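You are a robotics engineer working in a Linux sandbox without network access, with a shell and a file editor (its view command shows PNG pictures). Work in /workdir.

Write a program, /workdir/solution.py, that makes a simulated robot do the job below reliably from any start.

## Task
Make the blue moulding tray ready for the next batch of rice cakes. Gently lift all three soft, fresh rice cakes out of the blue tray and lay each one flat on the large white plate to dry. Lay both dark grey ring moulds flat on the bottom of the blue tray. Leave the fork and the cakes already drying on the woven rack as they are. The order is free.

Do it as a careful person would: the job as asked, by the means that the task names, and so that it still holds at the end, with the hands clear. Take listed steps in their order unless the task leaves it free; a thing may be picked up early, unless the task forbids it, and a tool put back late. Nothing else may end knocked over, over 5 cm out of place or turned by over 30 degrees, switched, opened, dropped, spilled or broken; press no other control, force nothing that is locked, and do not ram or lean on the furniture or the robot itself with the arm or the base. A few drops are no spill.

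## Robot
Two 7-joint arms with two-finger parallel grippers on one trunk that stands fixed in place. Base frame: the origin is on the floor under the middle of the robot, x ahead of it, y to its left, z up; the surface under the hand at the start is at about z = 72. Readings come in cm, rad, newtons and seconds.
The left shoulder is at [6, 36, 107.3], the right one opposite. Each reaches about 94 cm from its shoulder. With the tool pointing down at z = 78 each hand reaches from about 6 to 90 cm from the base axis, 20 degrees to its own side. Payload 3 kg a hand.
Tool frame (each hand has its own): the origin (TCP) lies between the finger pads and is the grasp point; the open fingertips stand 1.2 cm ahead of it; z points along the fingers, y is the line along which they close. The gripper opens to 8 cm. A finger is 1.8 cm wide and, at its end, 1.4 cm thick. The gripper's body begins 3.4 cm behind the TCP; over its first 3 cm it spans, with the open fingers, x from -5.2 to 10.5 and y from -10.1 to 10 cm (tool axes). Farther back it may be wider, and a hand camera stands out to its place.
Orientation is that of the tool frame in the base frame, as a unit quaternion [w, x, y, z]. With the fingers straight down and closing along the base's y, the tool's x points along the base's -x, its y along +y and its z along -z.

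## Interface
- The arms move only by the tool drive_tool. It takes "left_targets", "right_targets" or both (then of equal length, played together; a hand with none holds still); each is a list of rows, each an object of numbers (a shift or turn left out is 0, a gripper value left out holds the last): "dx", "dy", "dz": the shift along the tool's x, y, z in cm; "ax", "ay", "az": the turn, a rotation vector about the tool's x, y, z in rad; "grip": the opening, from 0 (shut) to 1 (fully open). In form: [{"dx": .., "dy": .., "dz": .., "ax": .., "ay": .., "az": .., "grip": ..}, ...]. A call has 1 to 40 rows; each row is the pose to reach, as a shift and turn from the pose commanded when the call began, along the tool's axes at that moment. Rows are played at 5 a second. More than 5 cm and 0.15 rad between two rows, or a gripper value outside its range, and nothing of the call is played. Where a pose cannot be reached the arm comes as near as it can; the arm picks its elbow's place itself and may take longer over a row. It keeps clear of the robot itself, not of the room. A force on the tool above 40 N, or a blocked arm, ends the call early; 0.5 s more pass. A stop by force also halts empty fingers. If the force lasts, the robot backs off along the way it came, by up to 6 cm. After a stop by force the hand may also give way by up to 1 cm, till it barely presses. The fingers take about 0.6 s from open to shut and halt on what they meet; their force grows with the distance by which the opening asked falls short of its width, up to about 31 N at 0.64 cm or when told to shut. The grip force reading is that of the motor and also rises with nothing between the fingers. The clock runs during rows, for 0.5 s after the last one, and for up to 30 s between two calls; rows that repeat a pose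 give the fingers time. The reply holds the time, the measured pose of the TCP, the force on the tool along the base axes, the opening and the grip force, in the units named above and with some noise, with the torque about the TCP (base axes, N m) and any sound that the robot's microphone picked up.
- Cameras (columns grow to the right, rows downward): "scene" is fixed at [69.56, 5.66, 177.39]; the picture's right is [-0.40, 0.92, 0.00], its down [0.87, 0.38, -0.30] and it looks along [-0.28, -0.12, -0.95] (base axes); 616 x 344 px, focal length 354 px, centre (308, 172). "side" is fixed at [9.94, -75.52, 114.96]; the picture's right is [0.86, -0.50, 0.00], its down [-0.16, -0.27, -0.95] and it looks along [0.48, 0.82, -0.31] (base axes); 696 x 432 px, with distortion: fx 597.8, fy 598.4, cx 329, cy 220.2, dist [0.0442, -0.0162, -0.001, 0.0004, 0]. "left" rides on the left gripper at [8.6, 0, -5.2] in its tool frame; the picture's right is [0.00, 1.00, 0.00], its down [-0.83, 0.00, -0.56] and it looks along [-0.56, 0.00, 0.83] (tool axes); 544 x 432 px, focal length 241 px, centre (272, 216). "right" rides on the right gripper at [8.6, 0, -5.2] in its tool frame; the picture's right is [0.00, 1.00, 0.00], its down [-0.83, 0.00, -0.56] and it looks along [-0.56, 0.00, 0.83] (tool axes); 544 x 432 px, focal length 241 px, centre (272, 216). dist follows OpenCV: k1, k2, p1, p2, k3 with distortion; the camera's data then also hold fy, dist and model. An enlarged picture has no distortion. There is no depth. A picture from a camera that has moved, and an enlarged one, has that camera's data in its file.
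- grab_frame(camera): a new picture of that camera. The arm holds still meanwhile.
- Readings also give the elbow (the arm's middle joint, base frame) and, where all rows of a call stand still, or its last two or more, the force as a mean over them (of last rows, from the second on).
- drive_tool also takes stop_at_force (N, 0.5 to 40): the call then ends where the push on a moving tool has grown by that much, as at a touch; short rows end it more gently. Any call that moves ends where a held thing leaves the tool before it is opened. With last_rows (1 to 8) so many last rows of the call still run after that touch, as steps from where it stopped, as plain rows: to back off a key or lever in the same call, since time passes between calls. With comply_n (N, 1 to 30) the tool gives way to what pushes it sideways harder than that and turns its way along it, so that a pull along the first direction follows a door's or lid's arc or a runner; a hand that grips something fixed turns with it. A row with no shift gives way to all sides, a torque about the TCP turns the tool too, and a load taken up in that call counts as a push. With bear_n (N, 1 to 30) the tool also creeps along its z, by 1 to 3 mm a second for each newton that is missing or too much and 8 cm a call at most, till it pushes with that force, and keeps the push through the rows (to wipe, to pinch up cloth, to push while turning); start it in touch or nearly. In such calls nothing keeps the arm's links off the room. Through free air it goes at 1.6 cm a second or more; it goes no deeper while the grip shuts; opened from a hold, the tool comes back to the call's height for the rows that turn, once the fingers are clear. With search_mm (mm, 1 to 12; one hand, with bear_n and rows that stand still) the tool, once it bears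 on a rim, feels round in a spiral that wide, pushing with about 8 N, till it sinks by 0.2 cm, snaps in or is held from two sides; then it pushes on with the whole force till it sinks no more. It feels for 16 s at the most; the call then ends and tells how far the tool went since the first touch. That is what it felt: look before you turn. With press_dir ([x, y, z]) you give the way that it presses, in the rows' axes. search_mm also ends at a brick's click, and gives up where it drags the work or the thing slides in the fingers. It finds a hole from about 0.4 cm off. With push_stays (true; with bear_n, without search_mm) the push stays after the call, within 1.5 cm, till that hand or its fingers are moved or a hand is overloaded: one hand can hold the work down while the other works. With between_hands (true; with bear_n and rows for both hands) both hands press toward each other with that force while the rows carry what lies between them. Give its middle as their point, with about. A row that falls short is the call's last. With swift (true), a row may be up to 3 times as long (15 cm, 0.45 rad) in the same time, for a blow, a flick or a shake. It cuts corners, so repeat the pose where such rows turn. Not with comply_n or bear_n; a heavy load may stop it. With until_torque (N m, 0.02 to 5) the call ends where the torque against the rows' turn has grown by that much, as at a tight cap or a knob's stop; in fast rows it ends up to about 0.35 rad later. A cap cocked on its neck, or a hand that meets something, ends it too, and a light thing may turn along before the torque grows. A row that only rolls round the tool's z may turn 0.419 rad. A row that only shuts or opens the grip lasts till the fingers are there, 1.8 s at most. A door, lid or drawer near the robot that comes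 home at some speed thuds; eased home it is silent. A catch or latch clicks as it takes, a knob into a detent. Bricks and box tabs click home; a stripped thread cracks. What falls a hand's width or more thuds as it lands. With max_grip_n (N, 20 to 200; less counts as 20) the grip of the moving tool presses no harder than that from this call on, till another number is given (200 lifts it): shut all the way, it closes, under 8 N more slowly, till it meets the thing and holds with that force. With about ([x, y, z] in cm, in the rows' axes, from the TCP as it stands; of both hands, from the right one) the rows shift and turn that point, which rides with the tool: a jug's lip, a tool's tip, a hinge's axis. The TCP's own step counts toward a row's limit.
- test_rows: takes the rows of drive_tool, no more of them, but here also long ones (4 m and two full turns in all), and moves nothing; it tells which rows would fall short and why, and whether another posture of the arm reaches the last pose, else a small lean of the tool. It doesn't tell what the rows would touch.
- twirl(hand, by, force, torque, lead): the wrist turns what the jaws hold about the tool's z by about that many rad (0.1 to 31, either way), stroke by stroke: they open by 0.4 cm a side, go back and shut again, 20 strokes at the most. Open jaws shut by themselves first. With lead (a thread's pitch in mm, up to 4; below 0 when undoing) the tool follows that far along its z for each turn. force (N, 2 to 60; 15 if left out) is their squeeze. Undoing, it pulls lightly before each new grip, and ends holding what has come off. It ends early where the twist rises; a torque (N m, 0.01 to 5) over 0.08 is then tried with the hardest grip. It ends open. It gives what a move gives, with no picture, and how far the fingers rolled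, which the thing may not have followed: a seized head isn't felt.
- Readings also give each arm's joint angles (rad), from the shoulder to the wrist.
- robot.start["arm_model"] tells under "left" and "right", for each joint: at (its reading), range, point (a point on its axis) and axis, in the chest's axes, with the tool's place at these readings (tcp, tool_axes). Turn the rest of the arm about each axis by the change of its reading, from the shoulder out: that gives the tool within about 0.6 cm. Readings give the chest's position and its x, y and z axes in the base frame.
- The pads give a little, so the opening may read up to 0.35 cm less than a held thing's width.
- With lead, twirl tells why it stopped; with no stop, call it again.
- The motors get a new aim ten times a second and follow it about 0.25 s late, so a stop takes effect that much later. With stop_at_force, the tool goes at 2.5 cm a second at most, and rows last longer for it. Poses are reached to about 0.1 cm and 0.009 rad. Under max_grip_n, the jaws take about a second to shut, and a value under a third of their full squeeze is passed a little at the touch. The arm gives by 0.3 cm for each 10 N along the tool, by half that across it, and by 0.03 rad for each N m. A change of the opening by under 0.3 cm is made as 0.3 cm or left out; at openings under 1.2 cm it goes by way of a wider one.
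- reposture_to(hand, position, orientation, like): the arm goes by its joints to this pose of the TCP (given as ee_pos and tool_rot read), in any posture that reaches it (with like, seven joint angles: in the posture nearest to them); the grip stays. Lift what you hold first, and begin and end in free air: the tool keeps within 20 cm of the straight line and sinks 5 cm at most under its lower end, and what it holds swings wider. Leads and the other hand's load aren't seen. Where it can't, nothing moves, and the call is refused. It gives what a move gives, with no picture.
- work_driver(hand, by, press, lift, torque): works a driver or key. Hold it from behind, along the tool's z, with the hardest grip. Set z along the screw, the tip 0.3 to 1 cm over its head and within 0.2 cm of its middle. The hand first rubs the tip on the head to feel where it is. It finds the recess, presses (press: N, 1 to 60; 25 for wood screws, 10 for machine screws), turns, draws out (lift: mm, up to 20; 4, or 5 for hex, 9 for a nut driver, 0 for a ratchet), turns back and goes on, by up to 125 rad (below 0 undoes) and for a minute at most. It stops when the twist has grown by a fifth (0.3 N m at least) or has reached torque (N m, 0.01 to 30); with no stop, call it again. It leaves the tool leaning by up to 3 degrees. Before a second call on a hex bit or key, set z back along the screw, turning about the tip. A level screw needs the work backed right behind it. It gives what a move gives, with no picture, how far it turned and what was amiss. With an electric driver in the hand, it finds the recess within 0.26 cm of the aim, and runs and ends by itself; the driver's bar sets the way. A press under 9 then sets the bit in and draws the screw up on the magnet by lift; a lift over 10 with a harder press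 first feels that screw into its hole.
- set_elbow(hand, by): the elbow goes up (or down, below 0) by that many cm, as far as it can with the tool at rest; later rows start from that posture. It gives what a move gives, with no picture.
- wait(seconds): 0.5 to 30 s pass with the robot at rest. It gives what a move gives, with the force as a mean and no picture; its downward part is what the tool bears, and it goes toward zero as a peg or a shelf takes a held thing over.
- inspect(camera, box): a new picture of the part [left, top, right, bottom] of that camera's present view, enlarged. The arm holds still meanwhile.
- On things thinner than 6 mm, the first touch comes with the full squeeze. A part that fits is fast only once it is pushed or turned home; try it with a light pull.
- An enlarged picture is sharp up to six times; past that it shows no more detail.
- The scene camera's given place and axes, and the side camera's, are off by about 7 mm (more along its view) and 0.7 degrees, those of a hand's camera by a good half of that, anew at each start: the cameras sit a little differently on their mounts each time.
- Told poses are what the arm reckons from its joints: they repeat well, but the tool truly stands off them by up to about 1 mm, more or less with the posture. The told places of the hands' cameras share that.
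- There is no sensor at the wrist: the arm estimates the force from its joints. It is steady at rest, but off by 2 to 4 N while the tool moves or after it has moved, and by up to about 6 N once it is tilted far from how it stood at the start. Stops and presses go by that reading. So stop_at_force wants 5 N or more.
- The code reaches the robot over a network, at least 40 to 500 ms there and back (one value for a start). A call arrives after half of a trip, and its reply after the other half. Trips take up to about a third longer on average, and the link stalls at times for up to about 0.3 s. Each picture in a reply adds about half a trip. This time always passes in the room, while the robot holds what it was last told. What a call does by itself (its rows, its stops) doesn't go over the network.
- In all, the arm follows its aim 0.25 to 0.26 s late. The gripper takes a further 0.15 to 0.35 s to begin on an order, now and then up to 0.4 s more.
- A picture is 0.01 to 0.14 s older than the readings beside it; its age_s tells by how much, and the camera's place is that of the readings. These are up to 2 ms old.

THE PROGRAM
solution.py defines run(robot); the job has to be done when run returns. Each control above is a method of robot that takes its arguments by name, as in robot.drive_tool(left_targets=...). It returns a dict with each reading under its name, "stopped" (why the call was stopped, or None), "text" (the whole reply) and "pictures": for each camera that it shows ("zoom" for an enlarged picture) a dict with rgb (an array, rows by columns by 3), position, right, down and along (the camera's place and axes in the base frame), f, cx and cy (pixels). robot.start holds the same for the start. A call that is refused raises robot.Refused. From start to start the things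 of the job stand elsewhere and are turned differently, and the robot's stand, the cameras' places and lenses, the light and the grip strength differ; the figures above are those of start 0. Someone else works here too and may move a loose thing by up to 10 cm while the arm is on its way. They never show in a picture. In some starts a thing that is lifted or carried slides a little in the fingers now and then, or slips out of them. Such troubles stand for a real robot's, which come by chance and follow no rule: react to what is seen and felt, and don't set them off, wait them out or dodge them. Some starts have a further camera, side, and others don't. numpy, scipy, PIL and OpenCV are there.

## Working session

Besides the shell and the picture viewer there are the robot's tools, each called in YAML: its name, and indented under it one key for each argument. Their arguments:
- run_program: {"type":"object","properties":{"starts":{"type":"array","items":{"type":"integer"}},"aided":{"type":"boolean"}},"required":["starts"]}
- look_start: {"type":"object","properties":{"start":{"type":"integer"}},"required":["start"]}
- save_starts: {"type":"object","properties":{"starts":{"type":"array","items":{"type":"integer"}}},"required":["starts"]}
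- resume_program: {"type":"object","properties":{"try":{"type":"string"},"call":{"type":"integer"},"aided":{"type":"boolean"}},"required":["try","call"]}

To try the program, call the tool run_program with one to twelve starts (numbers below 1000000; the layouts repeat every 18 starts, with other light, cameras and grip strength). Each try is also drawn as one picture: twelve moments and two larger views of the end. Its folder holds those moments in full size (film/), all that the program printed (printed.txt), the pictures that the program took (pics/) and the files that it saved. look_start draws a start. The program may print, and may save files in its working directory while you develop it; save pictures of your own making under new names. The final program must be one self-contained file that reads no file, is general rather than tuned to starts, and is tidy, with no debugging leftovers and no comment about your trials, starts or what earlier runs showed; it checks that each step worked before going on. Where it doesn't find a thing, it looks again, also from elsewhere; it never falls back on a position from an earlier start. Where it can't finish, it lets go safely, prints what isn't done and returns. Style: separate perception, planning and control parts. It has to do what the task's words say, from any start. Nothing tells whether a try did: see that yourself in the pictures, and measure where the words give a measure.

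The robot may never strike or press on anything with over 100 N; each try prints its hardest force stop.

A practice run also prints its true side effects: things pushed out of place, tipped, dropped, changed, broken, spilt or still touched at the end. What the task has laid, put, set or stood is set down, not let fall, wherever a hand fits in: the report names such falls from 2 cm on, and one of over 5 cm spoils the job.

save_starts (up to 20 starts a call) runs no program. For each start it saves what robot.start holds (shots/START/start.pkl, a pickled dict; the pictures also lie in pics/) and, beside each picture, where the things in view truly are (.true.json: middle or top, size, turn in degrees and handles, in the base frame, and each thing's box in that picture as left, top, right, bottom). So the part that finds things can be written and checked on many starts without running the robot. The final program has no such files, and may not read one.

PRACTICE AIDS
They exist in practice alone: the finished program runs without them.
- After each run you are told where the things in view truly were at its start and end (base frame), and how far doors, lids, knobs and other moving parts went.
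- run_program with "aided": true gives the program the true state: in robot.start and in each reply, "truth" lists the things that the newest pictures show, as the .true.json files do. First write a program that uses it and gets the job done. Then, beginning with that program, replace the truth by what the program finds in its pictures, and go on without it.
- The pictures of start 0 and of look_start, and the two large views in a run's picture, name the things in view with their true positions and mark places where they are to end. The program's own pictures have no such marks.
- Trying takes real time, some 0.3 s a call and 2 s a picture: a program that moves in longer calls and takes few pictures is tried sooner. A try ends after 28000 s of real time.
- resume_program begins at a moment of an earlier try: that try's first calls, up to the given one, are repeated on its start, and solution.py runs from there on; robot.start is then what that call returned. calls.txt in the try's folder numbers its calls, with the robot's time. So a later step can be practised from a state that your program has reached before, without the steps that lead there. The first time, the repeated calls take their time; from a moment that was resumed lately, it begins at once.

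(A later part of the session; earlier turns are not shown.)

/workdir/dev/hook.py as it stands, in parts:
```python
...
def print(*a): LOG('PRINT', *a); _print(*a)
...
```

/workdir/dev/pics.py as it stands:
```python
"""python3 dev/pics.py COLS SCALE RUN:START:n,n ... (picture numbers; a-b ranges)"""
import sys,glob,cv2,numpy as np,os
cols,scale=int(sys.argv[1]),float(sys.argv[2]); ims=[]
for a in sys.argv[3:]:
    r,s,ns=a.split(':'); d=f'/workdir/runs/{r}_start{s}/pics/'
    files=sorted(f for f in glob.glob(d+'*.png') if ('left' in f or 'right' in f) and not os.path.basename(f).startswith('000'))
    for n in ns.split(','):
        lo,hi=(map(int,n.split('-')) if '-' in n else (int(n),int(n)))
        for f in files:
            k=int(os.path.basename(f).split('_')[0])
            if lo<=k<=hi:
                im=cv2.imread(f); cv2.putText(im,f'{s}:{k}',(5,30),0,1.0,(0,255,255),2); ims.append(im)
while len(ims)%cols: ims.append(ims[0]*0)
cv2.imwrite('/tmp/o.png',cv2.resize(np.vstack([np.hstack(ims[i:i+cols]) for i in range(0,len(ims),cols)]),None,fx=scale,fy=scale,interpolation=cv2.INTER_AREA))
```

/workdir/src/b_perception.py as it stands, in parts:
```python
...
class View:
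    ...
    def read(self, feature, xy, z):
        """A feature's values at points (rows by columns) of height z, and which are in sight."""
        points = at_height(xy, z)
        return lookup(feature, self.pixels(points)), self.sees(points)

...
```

View /tmp/o.png

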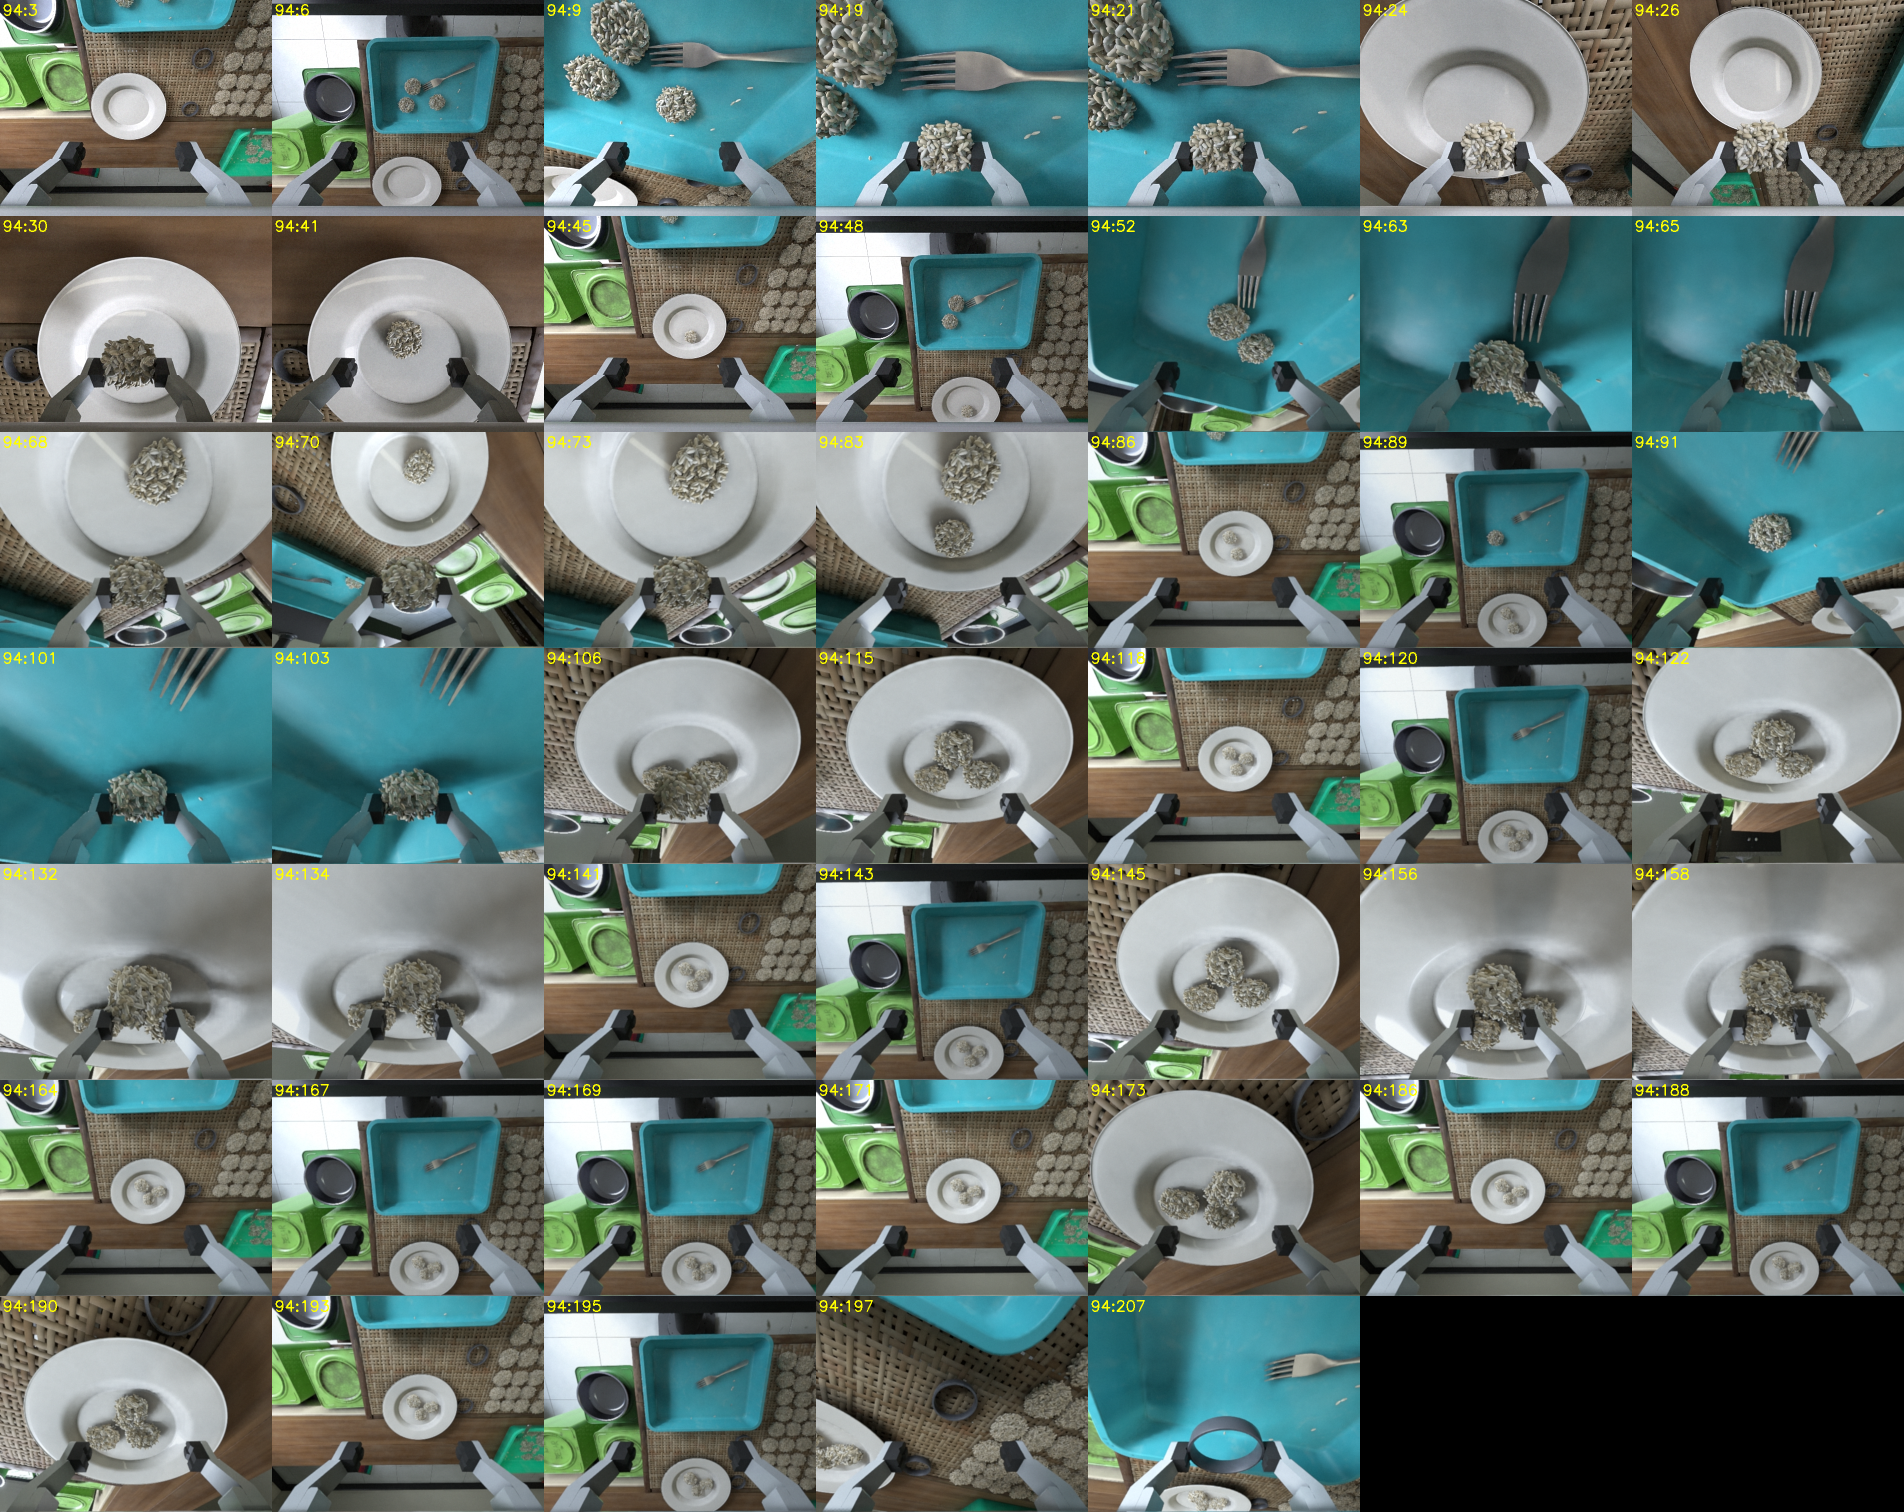

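```bash
cd /workdir; python3 dev/pics.py 7 0.5 024:90:100-260; ls runs | tr '\n' ' '; ls . dev; for d in runs/00[0-9]_*; do echo == $d; head -c 700 $d/printed.txt; done 2>/dev/null | head -150
```

```text
002_start0 003_start0 004_start0 005_start19 005_start20 005_start21 005_start23 005_start25 005_start26 005_start27 005_start29 005_start30 005_start31 005_start34 005_start35 006_start0 006_start19 006_start23 007_start23 008_start19 008_start20 008_start21 008_start22 008_start24 008_start25 008_start26 008_start28 009_start19 009_start20 010_start36 010_start37 010_start38 010_start39 010_start40 010_start41 011_start42 011_start43 011_start44 011_start45 011_start46 011_start47 011_start59 012_start48 012_start49 012_start50 012_start51 012_start52 012_start53 013_start49 014_start49 015_start49 016_start54 016_start55 016_start56 016_start57 016_start58 016_start60 017_start49 018_start58 019_start49 019_start58 019_start61 020_start61 020_start62 020_start63 020_start64 021_start62 022_start65 022_start66 022_start67 022_start68 022_start69 022_start70 022_start71 022_start77 023_start78 023_start79 023_start80 023_start81 023_start82 023_start83 023_start84 023_start85 023_start86 024_start87 024_start88 024_start89 024_start90 024_start91 024_start92 024_start93 024_start94 024_start95 .:
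dev
pics
runs
shots
solution.py
src
src_v1
src_v2
start0

dev:
build.sh
dry.pkl
dry.py
ed.py
ev2.py
ev_cakes.py
ev_held.py
ev_plate.py
ev_rack.py
ev_scene.py
exp_a.py
exp_b.py
exp_body.py
exp_grip.py
exp_hold.py
far.py
fault.py
geo.py
hook.py
lib.py
m.png
m2.png
mont.py
only_plate.py
ov.py
ov0.png
ov1.png
ov2.png
pics.py
rp.py
sh.py
sum.py
t1.py
t2.py
t3.py
t4.py
t5.py
t6.py
t7.py
t8.py
t9.py
tc.py
tcol.py
tfit.py
tp.py
tq.py
tr.py
== runs/002_start0
clock: 1.4
left_ee_pos: [49.95, 44.98, 105.02]
left_tool_rot: [-0.001, -0.001, 1.0, -0.002]
left_contact_force: [0.6, 0.0, 0.2]
left_torque: [0.16, 0.0, 0.02]
left_width: 8.02
left_finger_force: 0.0
left_joint angles: [-0.056, -0.274, -0.141, 2.424, -0.042, 0.993, -0.168]
left_elbow: [5.32, 37.1, 139.91]
right_ee_pos: [64.31, -17.71, 105.4]
right_tool_rot: [0.0, 0.0, 1.0, 0.0]
right_contact_force: [-0.6, 0.8, 0.9]
right_torque: [-0.17, -0.05, -0.02]
right_width: 8.02
right_finger_force: 0.1
right_joint angles: [0.234, 0.204, 0.077, 1.848, -0.017, 1.089, 0.316]
right_elbow: [19.89, -32.0, 136.61]
left joints allow a turn about the tool's z of: [4.189, -2.269]
chest position: [0.02, -0.01, 107== runs/003_start0
stopped stopped in row 15 (right hand): the force on the tool changed by as much as was asked; the commanded pose now lies on the row's line, as far along as the tool got
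plate centre t 8.0 p [65.21, -6.06, 73.85] F [0.4, -1.2, 1.7] w 0.0 ff 23.4 stopped in row 15 (right hand): the force on the tool changed by as much as was asked; the commanded pose now lies on the row's line, as far along as the tool got
stopped stopped in row 4 (right hand): the force on the tool changed by as much as was asked; the commanded pose now lies on the row's line, as far along as the tool got
plate r5 t 11.4 p [60.2, -6.07, 75.32] F [0.5, 0.3, 3.1] w 0.0 ff 22.2 stopped in row 4 (right hand): the force on the t== runs/004_start0
at t 6.3 p [38.73, 5.03, 73.68] F [0.9, -1.6, 1.2] w 6.99 ff 0.2 None
w4.90 t 7.7 p [38.73, 5.03, 73.68] F [1.0, -1.4, 1.1] w 4.9 ff 0.0 None
   wait t 8.7 p [38.73, 5.04, 73.68] F [0.9, -1.5, 1.1] w 4.9 ff 0.0 None
   lifted t 10.1 p [38.71, 5.09, 75.25] F [-0.1, -0.9, 1.6] w 4.9 ff 0.1 None
      ([38.7, 5.1, 73.0], 74.1, [[41.2, 5.0, 72.7], [37.7, 7.5, 73.2], [36.1, 5.0, 72.8], [38.5, 2.6, 73.3]])
w4.75 t 15.2 p [38.7, 5.12, 73.71] F [0.9, -0.5, -0.7] w 4.83 ff 0.1 None
   wait t 16.2 p [38.71, 5.12, 73.71] F [0.9, -0.5, -0.6] w 4.71 ff 0.1 None
   lifted t 17.4 p [38.63, 5.05, 75.15] F [-0.9, -0.3, -1.2] w 4.71 ff 0.1 None
      ([38.7, 5.1, 73.0], 74.1, [[41.2, 5.0, 72.7], [37.7, 7.5, 7== runs/005_start19
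== runs/005_start20
== runs/005_start21
== runs/005_start23
== runs/005_start25
== runs/005_start26
== runs/005_start27
== runs/005_start29
== runs/005_start30
== runs/005_start31
== runs/005_start34
== runs/005_start35
== runs/006_start0
Looking again: the rice cake did not come up with the hand.
Looking again: the rice cake did not come up with the hand.
Looking again: the rice cake did not come up with the hand.
Looking again: the rice cake did not come up with the hand.
Looking again: the rice cake did not come up with the hand.
Looking again: the rice cake did not come up with the hand.
Looking again: the ring mould could not be brought to the tray.
Looking again: no way to take a ring mould.
Not done: a rice cake does not lie well in the plate.
== runs/006_start19
Looking again: the rice cake did not come up with the hand.
Looking again: the rice cake did not come up with the hand.
Looking again: the rice cake did not come up with the hand.
Looking again: the rice cake did not come up with the hand.
Looking again: the rice cake did not come up with the hand.
Looking again: the rice cake did not come up with the hand.
Looking again: the rice cake did not come up with the hand.
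Not done: a rice cake does not lie well in the plate.
== runs/006_start23
Looking again: no free place in reach for a rice cake.
Looking again: no free place in reach for a rice cake.
Looking again: no free place in reach for a rice cake.
Looking again: no free place in reach for a rice cake.
Looking again: no free place in reach for a rice cake.
Looking again: no free place in reach for a rice cake.
Looking again: no free place in reach for a rice cake.
Looking again: no free place in reach for a rice cake.
Looking again: the ring mould could not be brought to the tray.
Looking again: no free place in reach for a ring mould.
Not done: a rice cake does not lie well in the plate; a rice cake does not lie well in the plate.
== runs/007_start23
edge -25.05
top 72.34
+y 5 -3.46 [1.3, -1.2, 0.0]
+y 7 -3.49 [0.3, -0.8, 0.9]
+y 8.5 -3.52 [0.1, -1.6, 0.0]
+y 9.2 -3.52 [-0.7, -1.7, 1.6]
+y 9.7 -3.87 [0.5, -0.6, 0.0]
+y 10.2 -5.65 [-0.2, -0.6, 1.0]
-x 1.6 -3.57 [0.6, -0.5, 0.9]
-x 2.1 -4.54 [0.6, -0.2, 0.8]
-x 2.6 -4.56 [-0.4, 0.1, 0.8]
-x 3.2 -4.51 [0.6, 0.1, 0.6]
-x 4 -4.54 [0.7, 0.4, 0.7]
-x 5 -4.54 [1.3, -0.6, 1.2]
+x 2 -4.91 [0.3, -0.5, 1.1]
+x 3.5 -4.91 [0.4, -1.2, 0.7]
+x 5 -4.92 [0.0, 0.0, 0.6]
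+x 7 -4.91 [-0.1, -0.8, 0.1]
+x 9 -4.97 [0.5, -0.1, -0.7]
+x 10 -5.68 [0.6, 0.2, 0.3]
+x 10.6 -5.67 [-0.8, -1.3, 1.1]
== runs/008_start19
== runs/008_start20
== runs/008_start21
== runs/008_start22
== runs/008_start24
== runs/008_start25
== runs/008_start26
== runs/008_start28
== runs/009_start19
one [(4.0, 4.0, 4.0, 4.0), (4.0, 4.0, 4.0, 4.0), (4.0, 4.0, 4.0, 4.0), (4.0, 4.0, 4.0, 4.0)]
two [(4.0, 4.0, 4.0, 4.0), (4.0, 4.0, 4.0, 4.0), (4.0, 4.0, 4.0, 4.0), (4.0, 4.0, 4.0, 4.0)]
four [(4.0, 4.0, 4.0, 4.0), (4.0, 4.0, 4.0, 4.0), (4.0, 4.0, 4.0, 4.0), (4.0, 4.0, 4.0, 4.0)]
ramp [(4.0, 4.0, 4.0, 4.0), (4.0, 4.0, 4.0, 4.0), (4.0, 4.0, 4.0, 4.0), (4.0, 4.0, 4.0, 4.0)]
onemax [(4.0, 4.0, 4.0, 4.0), (4.0, 4.0, 4.0, 4.0), (4.0, 4.0, 4.0, 4.0), (4.0, 4.0, 4.0, 4.0)]
twostep [(4.0, 4.0, 4.0, 4.0), (4.0, 4.0, 4.0, 4.0), (4.0, 4.0, 4.0, 4.0), (4.0, 4.0, 4.0, 4.0)]
fourmax [(4.0, 4.0, 4.0, 4.0), (4.0, 4.0, 4.0, 4.0), (4.0, 4.0, 4.0, 4.0), (4.0, 4.0, 4.0, 4.0)]
== runs/009_start20
one [(4.0, 4.0, 4.0, 4.0), (4.0, 4.0, 4.0, 4.0), (4.0, 4.0, 4.0, 4.0), (4.0, 4.0, 4.0, 4.0)]
two [(4.0, 4.0, 4.0, 4.0), (4.0, 4.0, 4.0, 4.0), (4.0, 4.0, 4.0, 4.0), (4.0, 4.0, 4.0, 4.0)]
four [(4.0, 4.0, 4.0, 4.0), (4.0, 4.0, 4.0, 4.0), (4.0, 4.0, 4.0, 4.0), (4.0, 4.0, 4.0, 4.0)]
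ramp [(4.0, 4.0, 4.0, 4.0), (4.0, 4.0, 4.0, 4.0), (4.0, 4.0, 4.0, 4.0), (4.0, 4.0, 4.0, 4.0)]
onemax [(4.0, 4.0, 4.0, 4.0), (4.0, 4.0, 4.0, 4.0), (4.09, 4.09, 4.09, 4.09), (4.09, 4.09, 4.09, 4.09)]
twostep [(3.98, 3.98, 3.98, 3.98), (4.29, 3.98, 3.98, 3.98), (4.07, 4.07, 4.07, 4.07), (3.98, 3.98, 3.98, 3.98)]
fourmax [(4.07, 4.07, 4.07, 4.07), (4.07, 4.07, 4.07, 4.07), (4.07, 4.07, 4.07, 4.07), (4.07, 4.07, 4.07, 4.0
```

View /tmp/o.png

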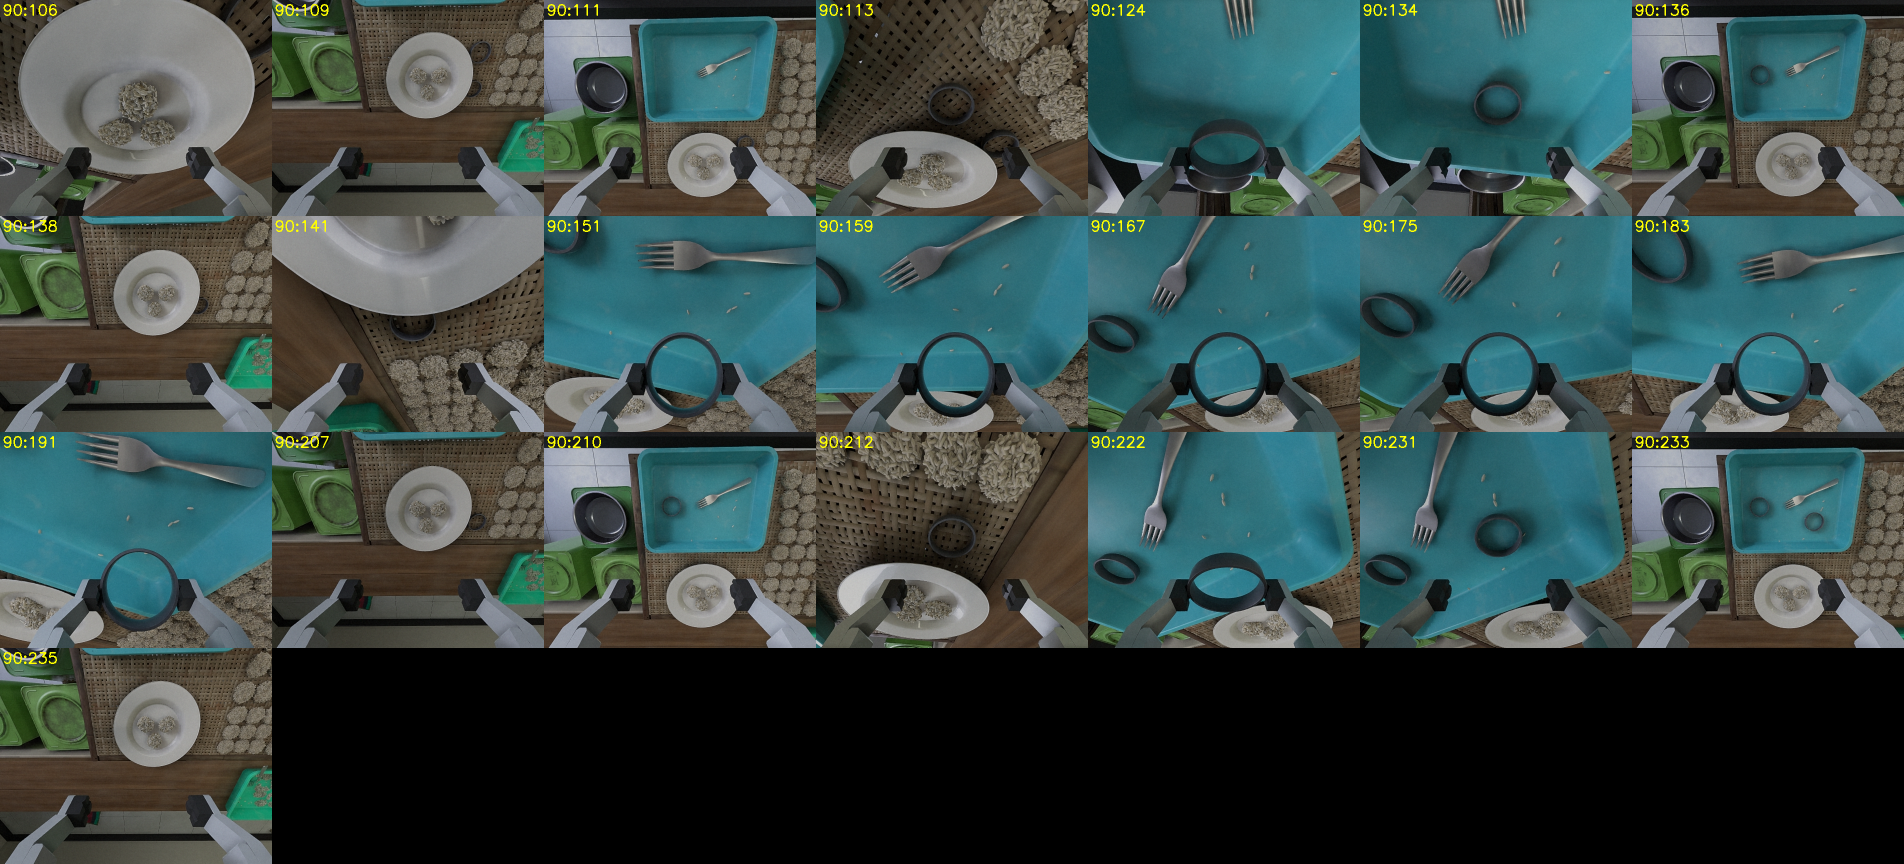

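```bash
cd /workdir; cat dev/exp_hold.py | head -60; cut -c1-170 runs/004_start0/printed.txt | grep -v '^      ' | head -80; echo; grep -A3 'w3\.\|w4\.[0-2]' runs/004_start0/printed.txt | grep '^      ' | cut -c1-200; cat dev/exp_grip.py
```

```text
def _run(robot):
    seed = int(abs(robot.start['right_ee_pos'][0] * 100 + robot.start['left_ee_pos'][1] * 1000))
    rng = np.random.default_rng(seed)
    job = Job(robot); job.use('right'); arm = job.arm
    def cake_truth(xy):
        rep = robot.r.grab_frame(camera='right')
        c = min((t for t in rep['truth'] if t['name'] == 'fresh rice cake'), key=lambda t: distance(t['centre'], xy))
        return c
    for k in range(3):
        job.survey()
        things = [t for t in job.waiting() if t.kind is CAKE and t.support == 'tray']
        try:
            thing, side, pose = job.choose(things); thing, pose = job.approach(thing, pose)
        except StepFailed as e:
            LOG('fail', e); continue
        w = [4.55, 4.35, 4.15][(k + seed) % 3]
        arm.set_opening(CAKE.approach); job.lower(pose)
        c0 = cake_truth(pose.position); z0 = arm.pose.position[2]
        arm.set_opening(w); arm.load = CAKE; job.scene.things.remove(thing)
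        job.grip_view = arm.look(); wr = arm.opening
        rel = lambda: round(cake_truth(arm.pose.position)['centre'][2] - arm.pose.position[2] - (c0['centre'][2] - z0), 2)
        arm.rise(1.6); r1 = rel(); job.holds(arm.look())
        r2 = r3 = c1 = None
        if r1 > -1.2:
            hover = plan_set_down(job.scene, CAKE, 'right', pose.angles, [])
            arm.follow([arm.pose.aloft()], LOADED); r2 = rel()
            arm.travel(hover); r3 = rel(); view = arm.look(); job.holds(view)
            pl = find_plate(view)
            if pl and distance(pl.xy, job.scene.dishes['plate'].xy) > 2: job.scene.dishes['plate'] = pl; hover = plan_set_down(job.scene, CAKE, 'right', hover.angles, [])
            job.lower(hover)
        job.let_go(None)
        c1 = cake_truth(arm.pose.position)
        LOG('RESULT w', w, wr, 'angles', pose.angles, 'z-tcp', round(c0['centre'][2] - z0, 2), 'off', (np.array(c0['centre'][:2]) - pose.position[:2]), 'sag', r1, r2, r3, 'top', round(c0['top_z'] - c0['centre'][2], 1), round(c1['top_z'] - c1['centre'][2], 1), c1['centre'])
    arm.travel(park_pose('right'))
at t 6.3 p [38.73, 5.03, 73.68] F [0.9, -1.6, 1.2] w 6.99 ff 0.2 None
w4.90 t 7.7 p [38.73, 5.03, 73.68] F [1.0, -1.4, 1.1] w 4.9 ff 0.0 None
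   wait t 8.7 p [38.73, 5.04, 73.68] F [0.9, -1.5, 1.1] w 4.9 ff 0.0 None
   lifted t 10.1 p [38.71, 5.09, 75.25] F [-0.1, -0.9, 1.6] w 4.9 ff 0.1 None
w4.75 t 15.2 p [38.7, 5.12, 73.71] F [0.9, -0.5, -0.7] w 4.83 ff 0.1 None
   wait t 16.2 p [38.71, 5.12, 73.71] F [0.9, -0.5, -0.6] w 4.71 ff 0.1 None
   lifted t 17.4 p [38.63, 5.05, 75.15] F [-0.9, -0.3, -1.2] w 4.71 ff 0.1 None
w4.60 t 21.2 p [38.76, 5.15, 73.75] F [0.2, 0.0, 0.9] w 4.6 ff 0.1 None
   wait t 22.3 p [38.76, 5.15, 73.75] F [0.2, -0.1, 1.0] w 4.6 ff 0.4 None
   lifted t 23.5 p [38.73, 5.11, 75.18] F [1.0, -1.8, -1.5] w 4.6 ff 0.0 None
w4.45 t 27.4 p [38.67, 5.11, 73.73] F [1.3, 0.4, 2.3] w 4.41 ff 0.5 None
   wait t 28.4 p [38.67, 5.11, 73.73] F [1.2, 0.3, 2.3] w 4.41 ff 0.3 None
   lifted t 29.6 p [38.67, 5.1, 75.15] F [0.2, -1.4, -0.9] w 4.41 ff 0.3 None
at t 37.1 p [39.36, -5.16, 73.69] F [-0.8, -0.8, 0.9] w 7.03 ff 0.1 None
w4.80 t 42.8 p [39.4, -5.25, 73.71] F [-0.9, -0.2, 2.5] w 4.83 ff 0.1 None
   wait t 43.9 p [39.4, -5.25, 73.71] F [-0.9, -0.3, 2.6] w 4.83 ff 0.1 None
   lifted t 45.1 p [39.41, -5.14, 75.19] F [-0.9, -0.9, -2.2] w 4.83 ff 0.1 None
w4.65 t 48.9 p [39.38, -5.17, 73.71] F [0.5, 1.1, 1.9] w 4.64 ff 0.1 None
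   wait t 50.0 p [39.38, -5.18, 73.71] F [0.4, 1.1, 1.8] w 4.64 ff 0.4 None
   lifted t 51.1 p [39.44, -5.23, 75.17] F [0.2, 0.4, -2.1] w 4.64 ff 0.0 None
w4.50 t 59.4 p [39.39, -5.18, 73.75] F [-0.2, -0.5, 1.2] w 4.52 ff 0.2 None
   wait t 60.4 p [39.39, -5.18, 73.75] F [-0.2, -0.6, 1.2] w 4.52 ff 0.0 None
   lifted t 61.6 p [39.39, -5.22, 75.16] F [-1.2, -0.4, -0.9] w 4.52 ff 0.1 None
at t 77.5 p [33.35, -3.22, 73.75] F [-0.2, -1.5, 6.0] w 6.99 ff 0.1 None
w4.70 t 83.2 p [33.37, -3.21, 73.73] F [2.5, -2.2, 4.0] w 4.71 ff 0.0 None
   wait t 84.3 p [33.37, -3.21, 73.73] F [2.3, -2.2, 4.0] w 4.71 ff 0.4 None
   lifted t 85.5 p [33.19, -3.21, 75.03] F [0.7, 0.8, 0.2] w 4.71 ff 0.2 None
w4.40 t 89.9 p [33.33, -3.2, 73.74] F [-1.6, -0.3, 1.3] w 4.41 ff 0.0 None
   wait t 91.0 p [33.33, -3.2, 73.74] F [-1.6, -0.3, 1.3] w 4.41 ff 0.1 None
   lifted t 92.1 p [33.31, -3.23, 75.15] F [0.5, 0.7, -0.1] w 4.41 ff 0.1 None


def _run(robot):
    r = robot.r
    def d(rows, **k):
        rep = r.drive_tool(right_targets=rows, **k); return rep['right_width']
    for mode in ('one', 'two', 'four', 'ramp', 'onemax', 'twostep', 'fourmax'):
        out = []
        for rep in range(4):
            d([{'grip': 0.8}] * 2)
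            g = 4.05 / 8
            if mode == 'one': a = d([{'grip': g}])
            if mode == 'two': a = d([{'grip': g}] * 2)
            if mode == 'four': a = d([{'grip': g}] * 4)
            if mode == 'ramp': a = d([{'grip': x} for x in np.linspace(0.8, g, 6)[1:]] + [{'grip': g}])
            if mode == 'onemax': a = d([{'grip': g}], max_grip_n=20)
            if mode == 'twostep': d([{'grip': 4.7 / 8}]); a = d([{'grip': g}])
            if mode == 'fourmax': a = d([{'grip': g}] * 4, max_grip_n=20)
            b = r.wait(seconds=0.5)['right_width']
            c = d([{'dz': -0.5}, {'dz': -1}])
            e = d([{'dz': 0.5}, {'dz': 1}])
            out.append((a, b, c, e))
        _print(mode, out)
```

```bash
cd /workdir; grep -n "HOLD\|hold" src_v1/*.py src_v2/*.py | head -30; python3 - <<'E'
import glob,re,collections
# final hold widths + finger force from the dev logs
W=[]
for f in sorted(glob.glob('runs/0[12]*_start*/log.txt')):
    L=open(f).read().split('\n')
    for i,l in enumerate(L):
        if l.startswith('NCC'):
            j=i
            ws=[]
            while j>0 and len(ws)<4:
                j-=1
                m=re.search(r' w ([\d.]+) ([\d.]+) J',L[j])
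                if m: ws.append((float(m[1]),float(m[2])))
            W.append((f.split('/')[1],l,ws[::-1]))
print(len(W))
c=collections.Counter(round(w[2][-1][0],2) for w in W); print(sorted(c.items()))
c=collections.Counter(round(w[2][-1][1],0) for w in W); print(sorted(c.items()))
for w in W:
    m=re.search(r'\[\s*(-?\d+)\s+(-?\d+)\]',w[1])
    if m and abs(int(m[1]))+abs(int(m[2]))>1: print(w)
E
```

```text
src_v1/a_head.py:28:    hold: float
src_v1/a_head.py:32:CAKE = Kind("rice cake", 3, "plate", radius=2.5, height=1.7, approach=6.4, hold=4.2, release=5.6)
src_v1/a_head.py:33:RING = Kind("ring mould", 2, "tray", radius=2.95, height=1.2, approach=7.4, hold=0.0, release=7.0)
src_v1/a_head.py:146:    """What is known of the work place. Dishes are the tray and the plate, by name. Clutter holds,
src_v1/b_perception.py:58:    def __init__(self, picture, mount_error, opening, holding=False):
src_v1/b_perception.py:68:        self.uncovered = self._uncovered(opening, holding)
src_v1/b_perception.py:70:    def _uncovered(self, opening, holding):
src_v1/b_perception.py:78:        if holding:
src_v1/b_perception.py:141:    """Copies of a map that hold the values found at this radius, one for each direction."""
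src_v1/b_perception.py:355:    """The scene that some views show. Drying holds the points of the cakes that were on the rack
src_v1/e_job.py:95:        for hold in (kind.hold, kind.hold - 0.35) if kind is CAKE else (kind.hold,):
src_v1/e_job.py:96:            arm.set_opening(hold)
src_v1/e_job.py:100:            if self.holds(arm.look(), most_slide=0.8):
src_v1/e_job.py:106:    def holds(self, view, most_slide=1.5):
src_v1/e_job.py:121:        if not self.holds(view):
src_v2/a_head.py:39:CAKE_HOLD = 4.1
src_v2/a_head.py:151:    """What is known of the work place. Dishes are the tray and the plate, by name. Clutter holds,
src_v2/b_perception.py:61:    def __init__(self, picture, mount_error, opening, holding=False):
src_v2/b_perception.py:71:        self.uncovered = self._uncovered(opening, holding)
src_v2/b_perception.py:73:    def _uncovered(self, opening, holding):
src_v2/b_perception.py:81:        if holding:
src_v2/b_perception.py:148:    """Copies of a map that hold the values found at this radius, one for each direction."""
src_v2/b_perception.py:380:    Drying holds the points of the cakes that were on the rack at the outset."""
src_v2/e_job.py:107:        arm.set_opening(CAKE_HOLD + 0.45)
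src_v2/e_job.py:108:        arm.set_opening(CAKE_HOLD)
151Traceback (most recent call last):
  File "<stdin>", line 16, in <module>
    self.update(iterable, **kwds)
    ~~~~~~~~~~~^^^^^^^^^^^^^^^^^^
    _count_elements(self, iterable)
    ~~~~~~~~~~~~~~~^^^^^^^^^^^^^^^^
  File "<stdin>", line 16, in <genexpr>
IndexError: list index out of range
```

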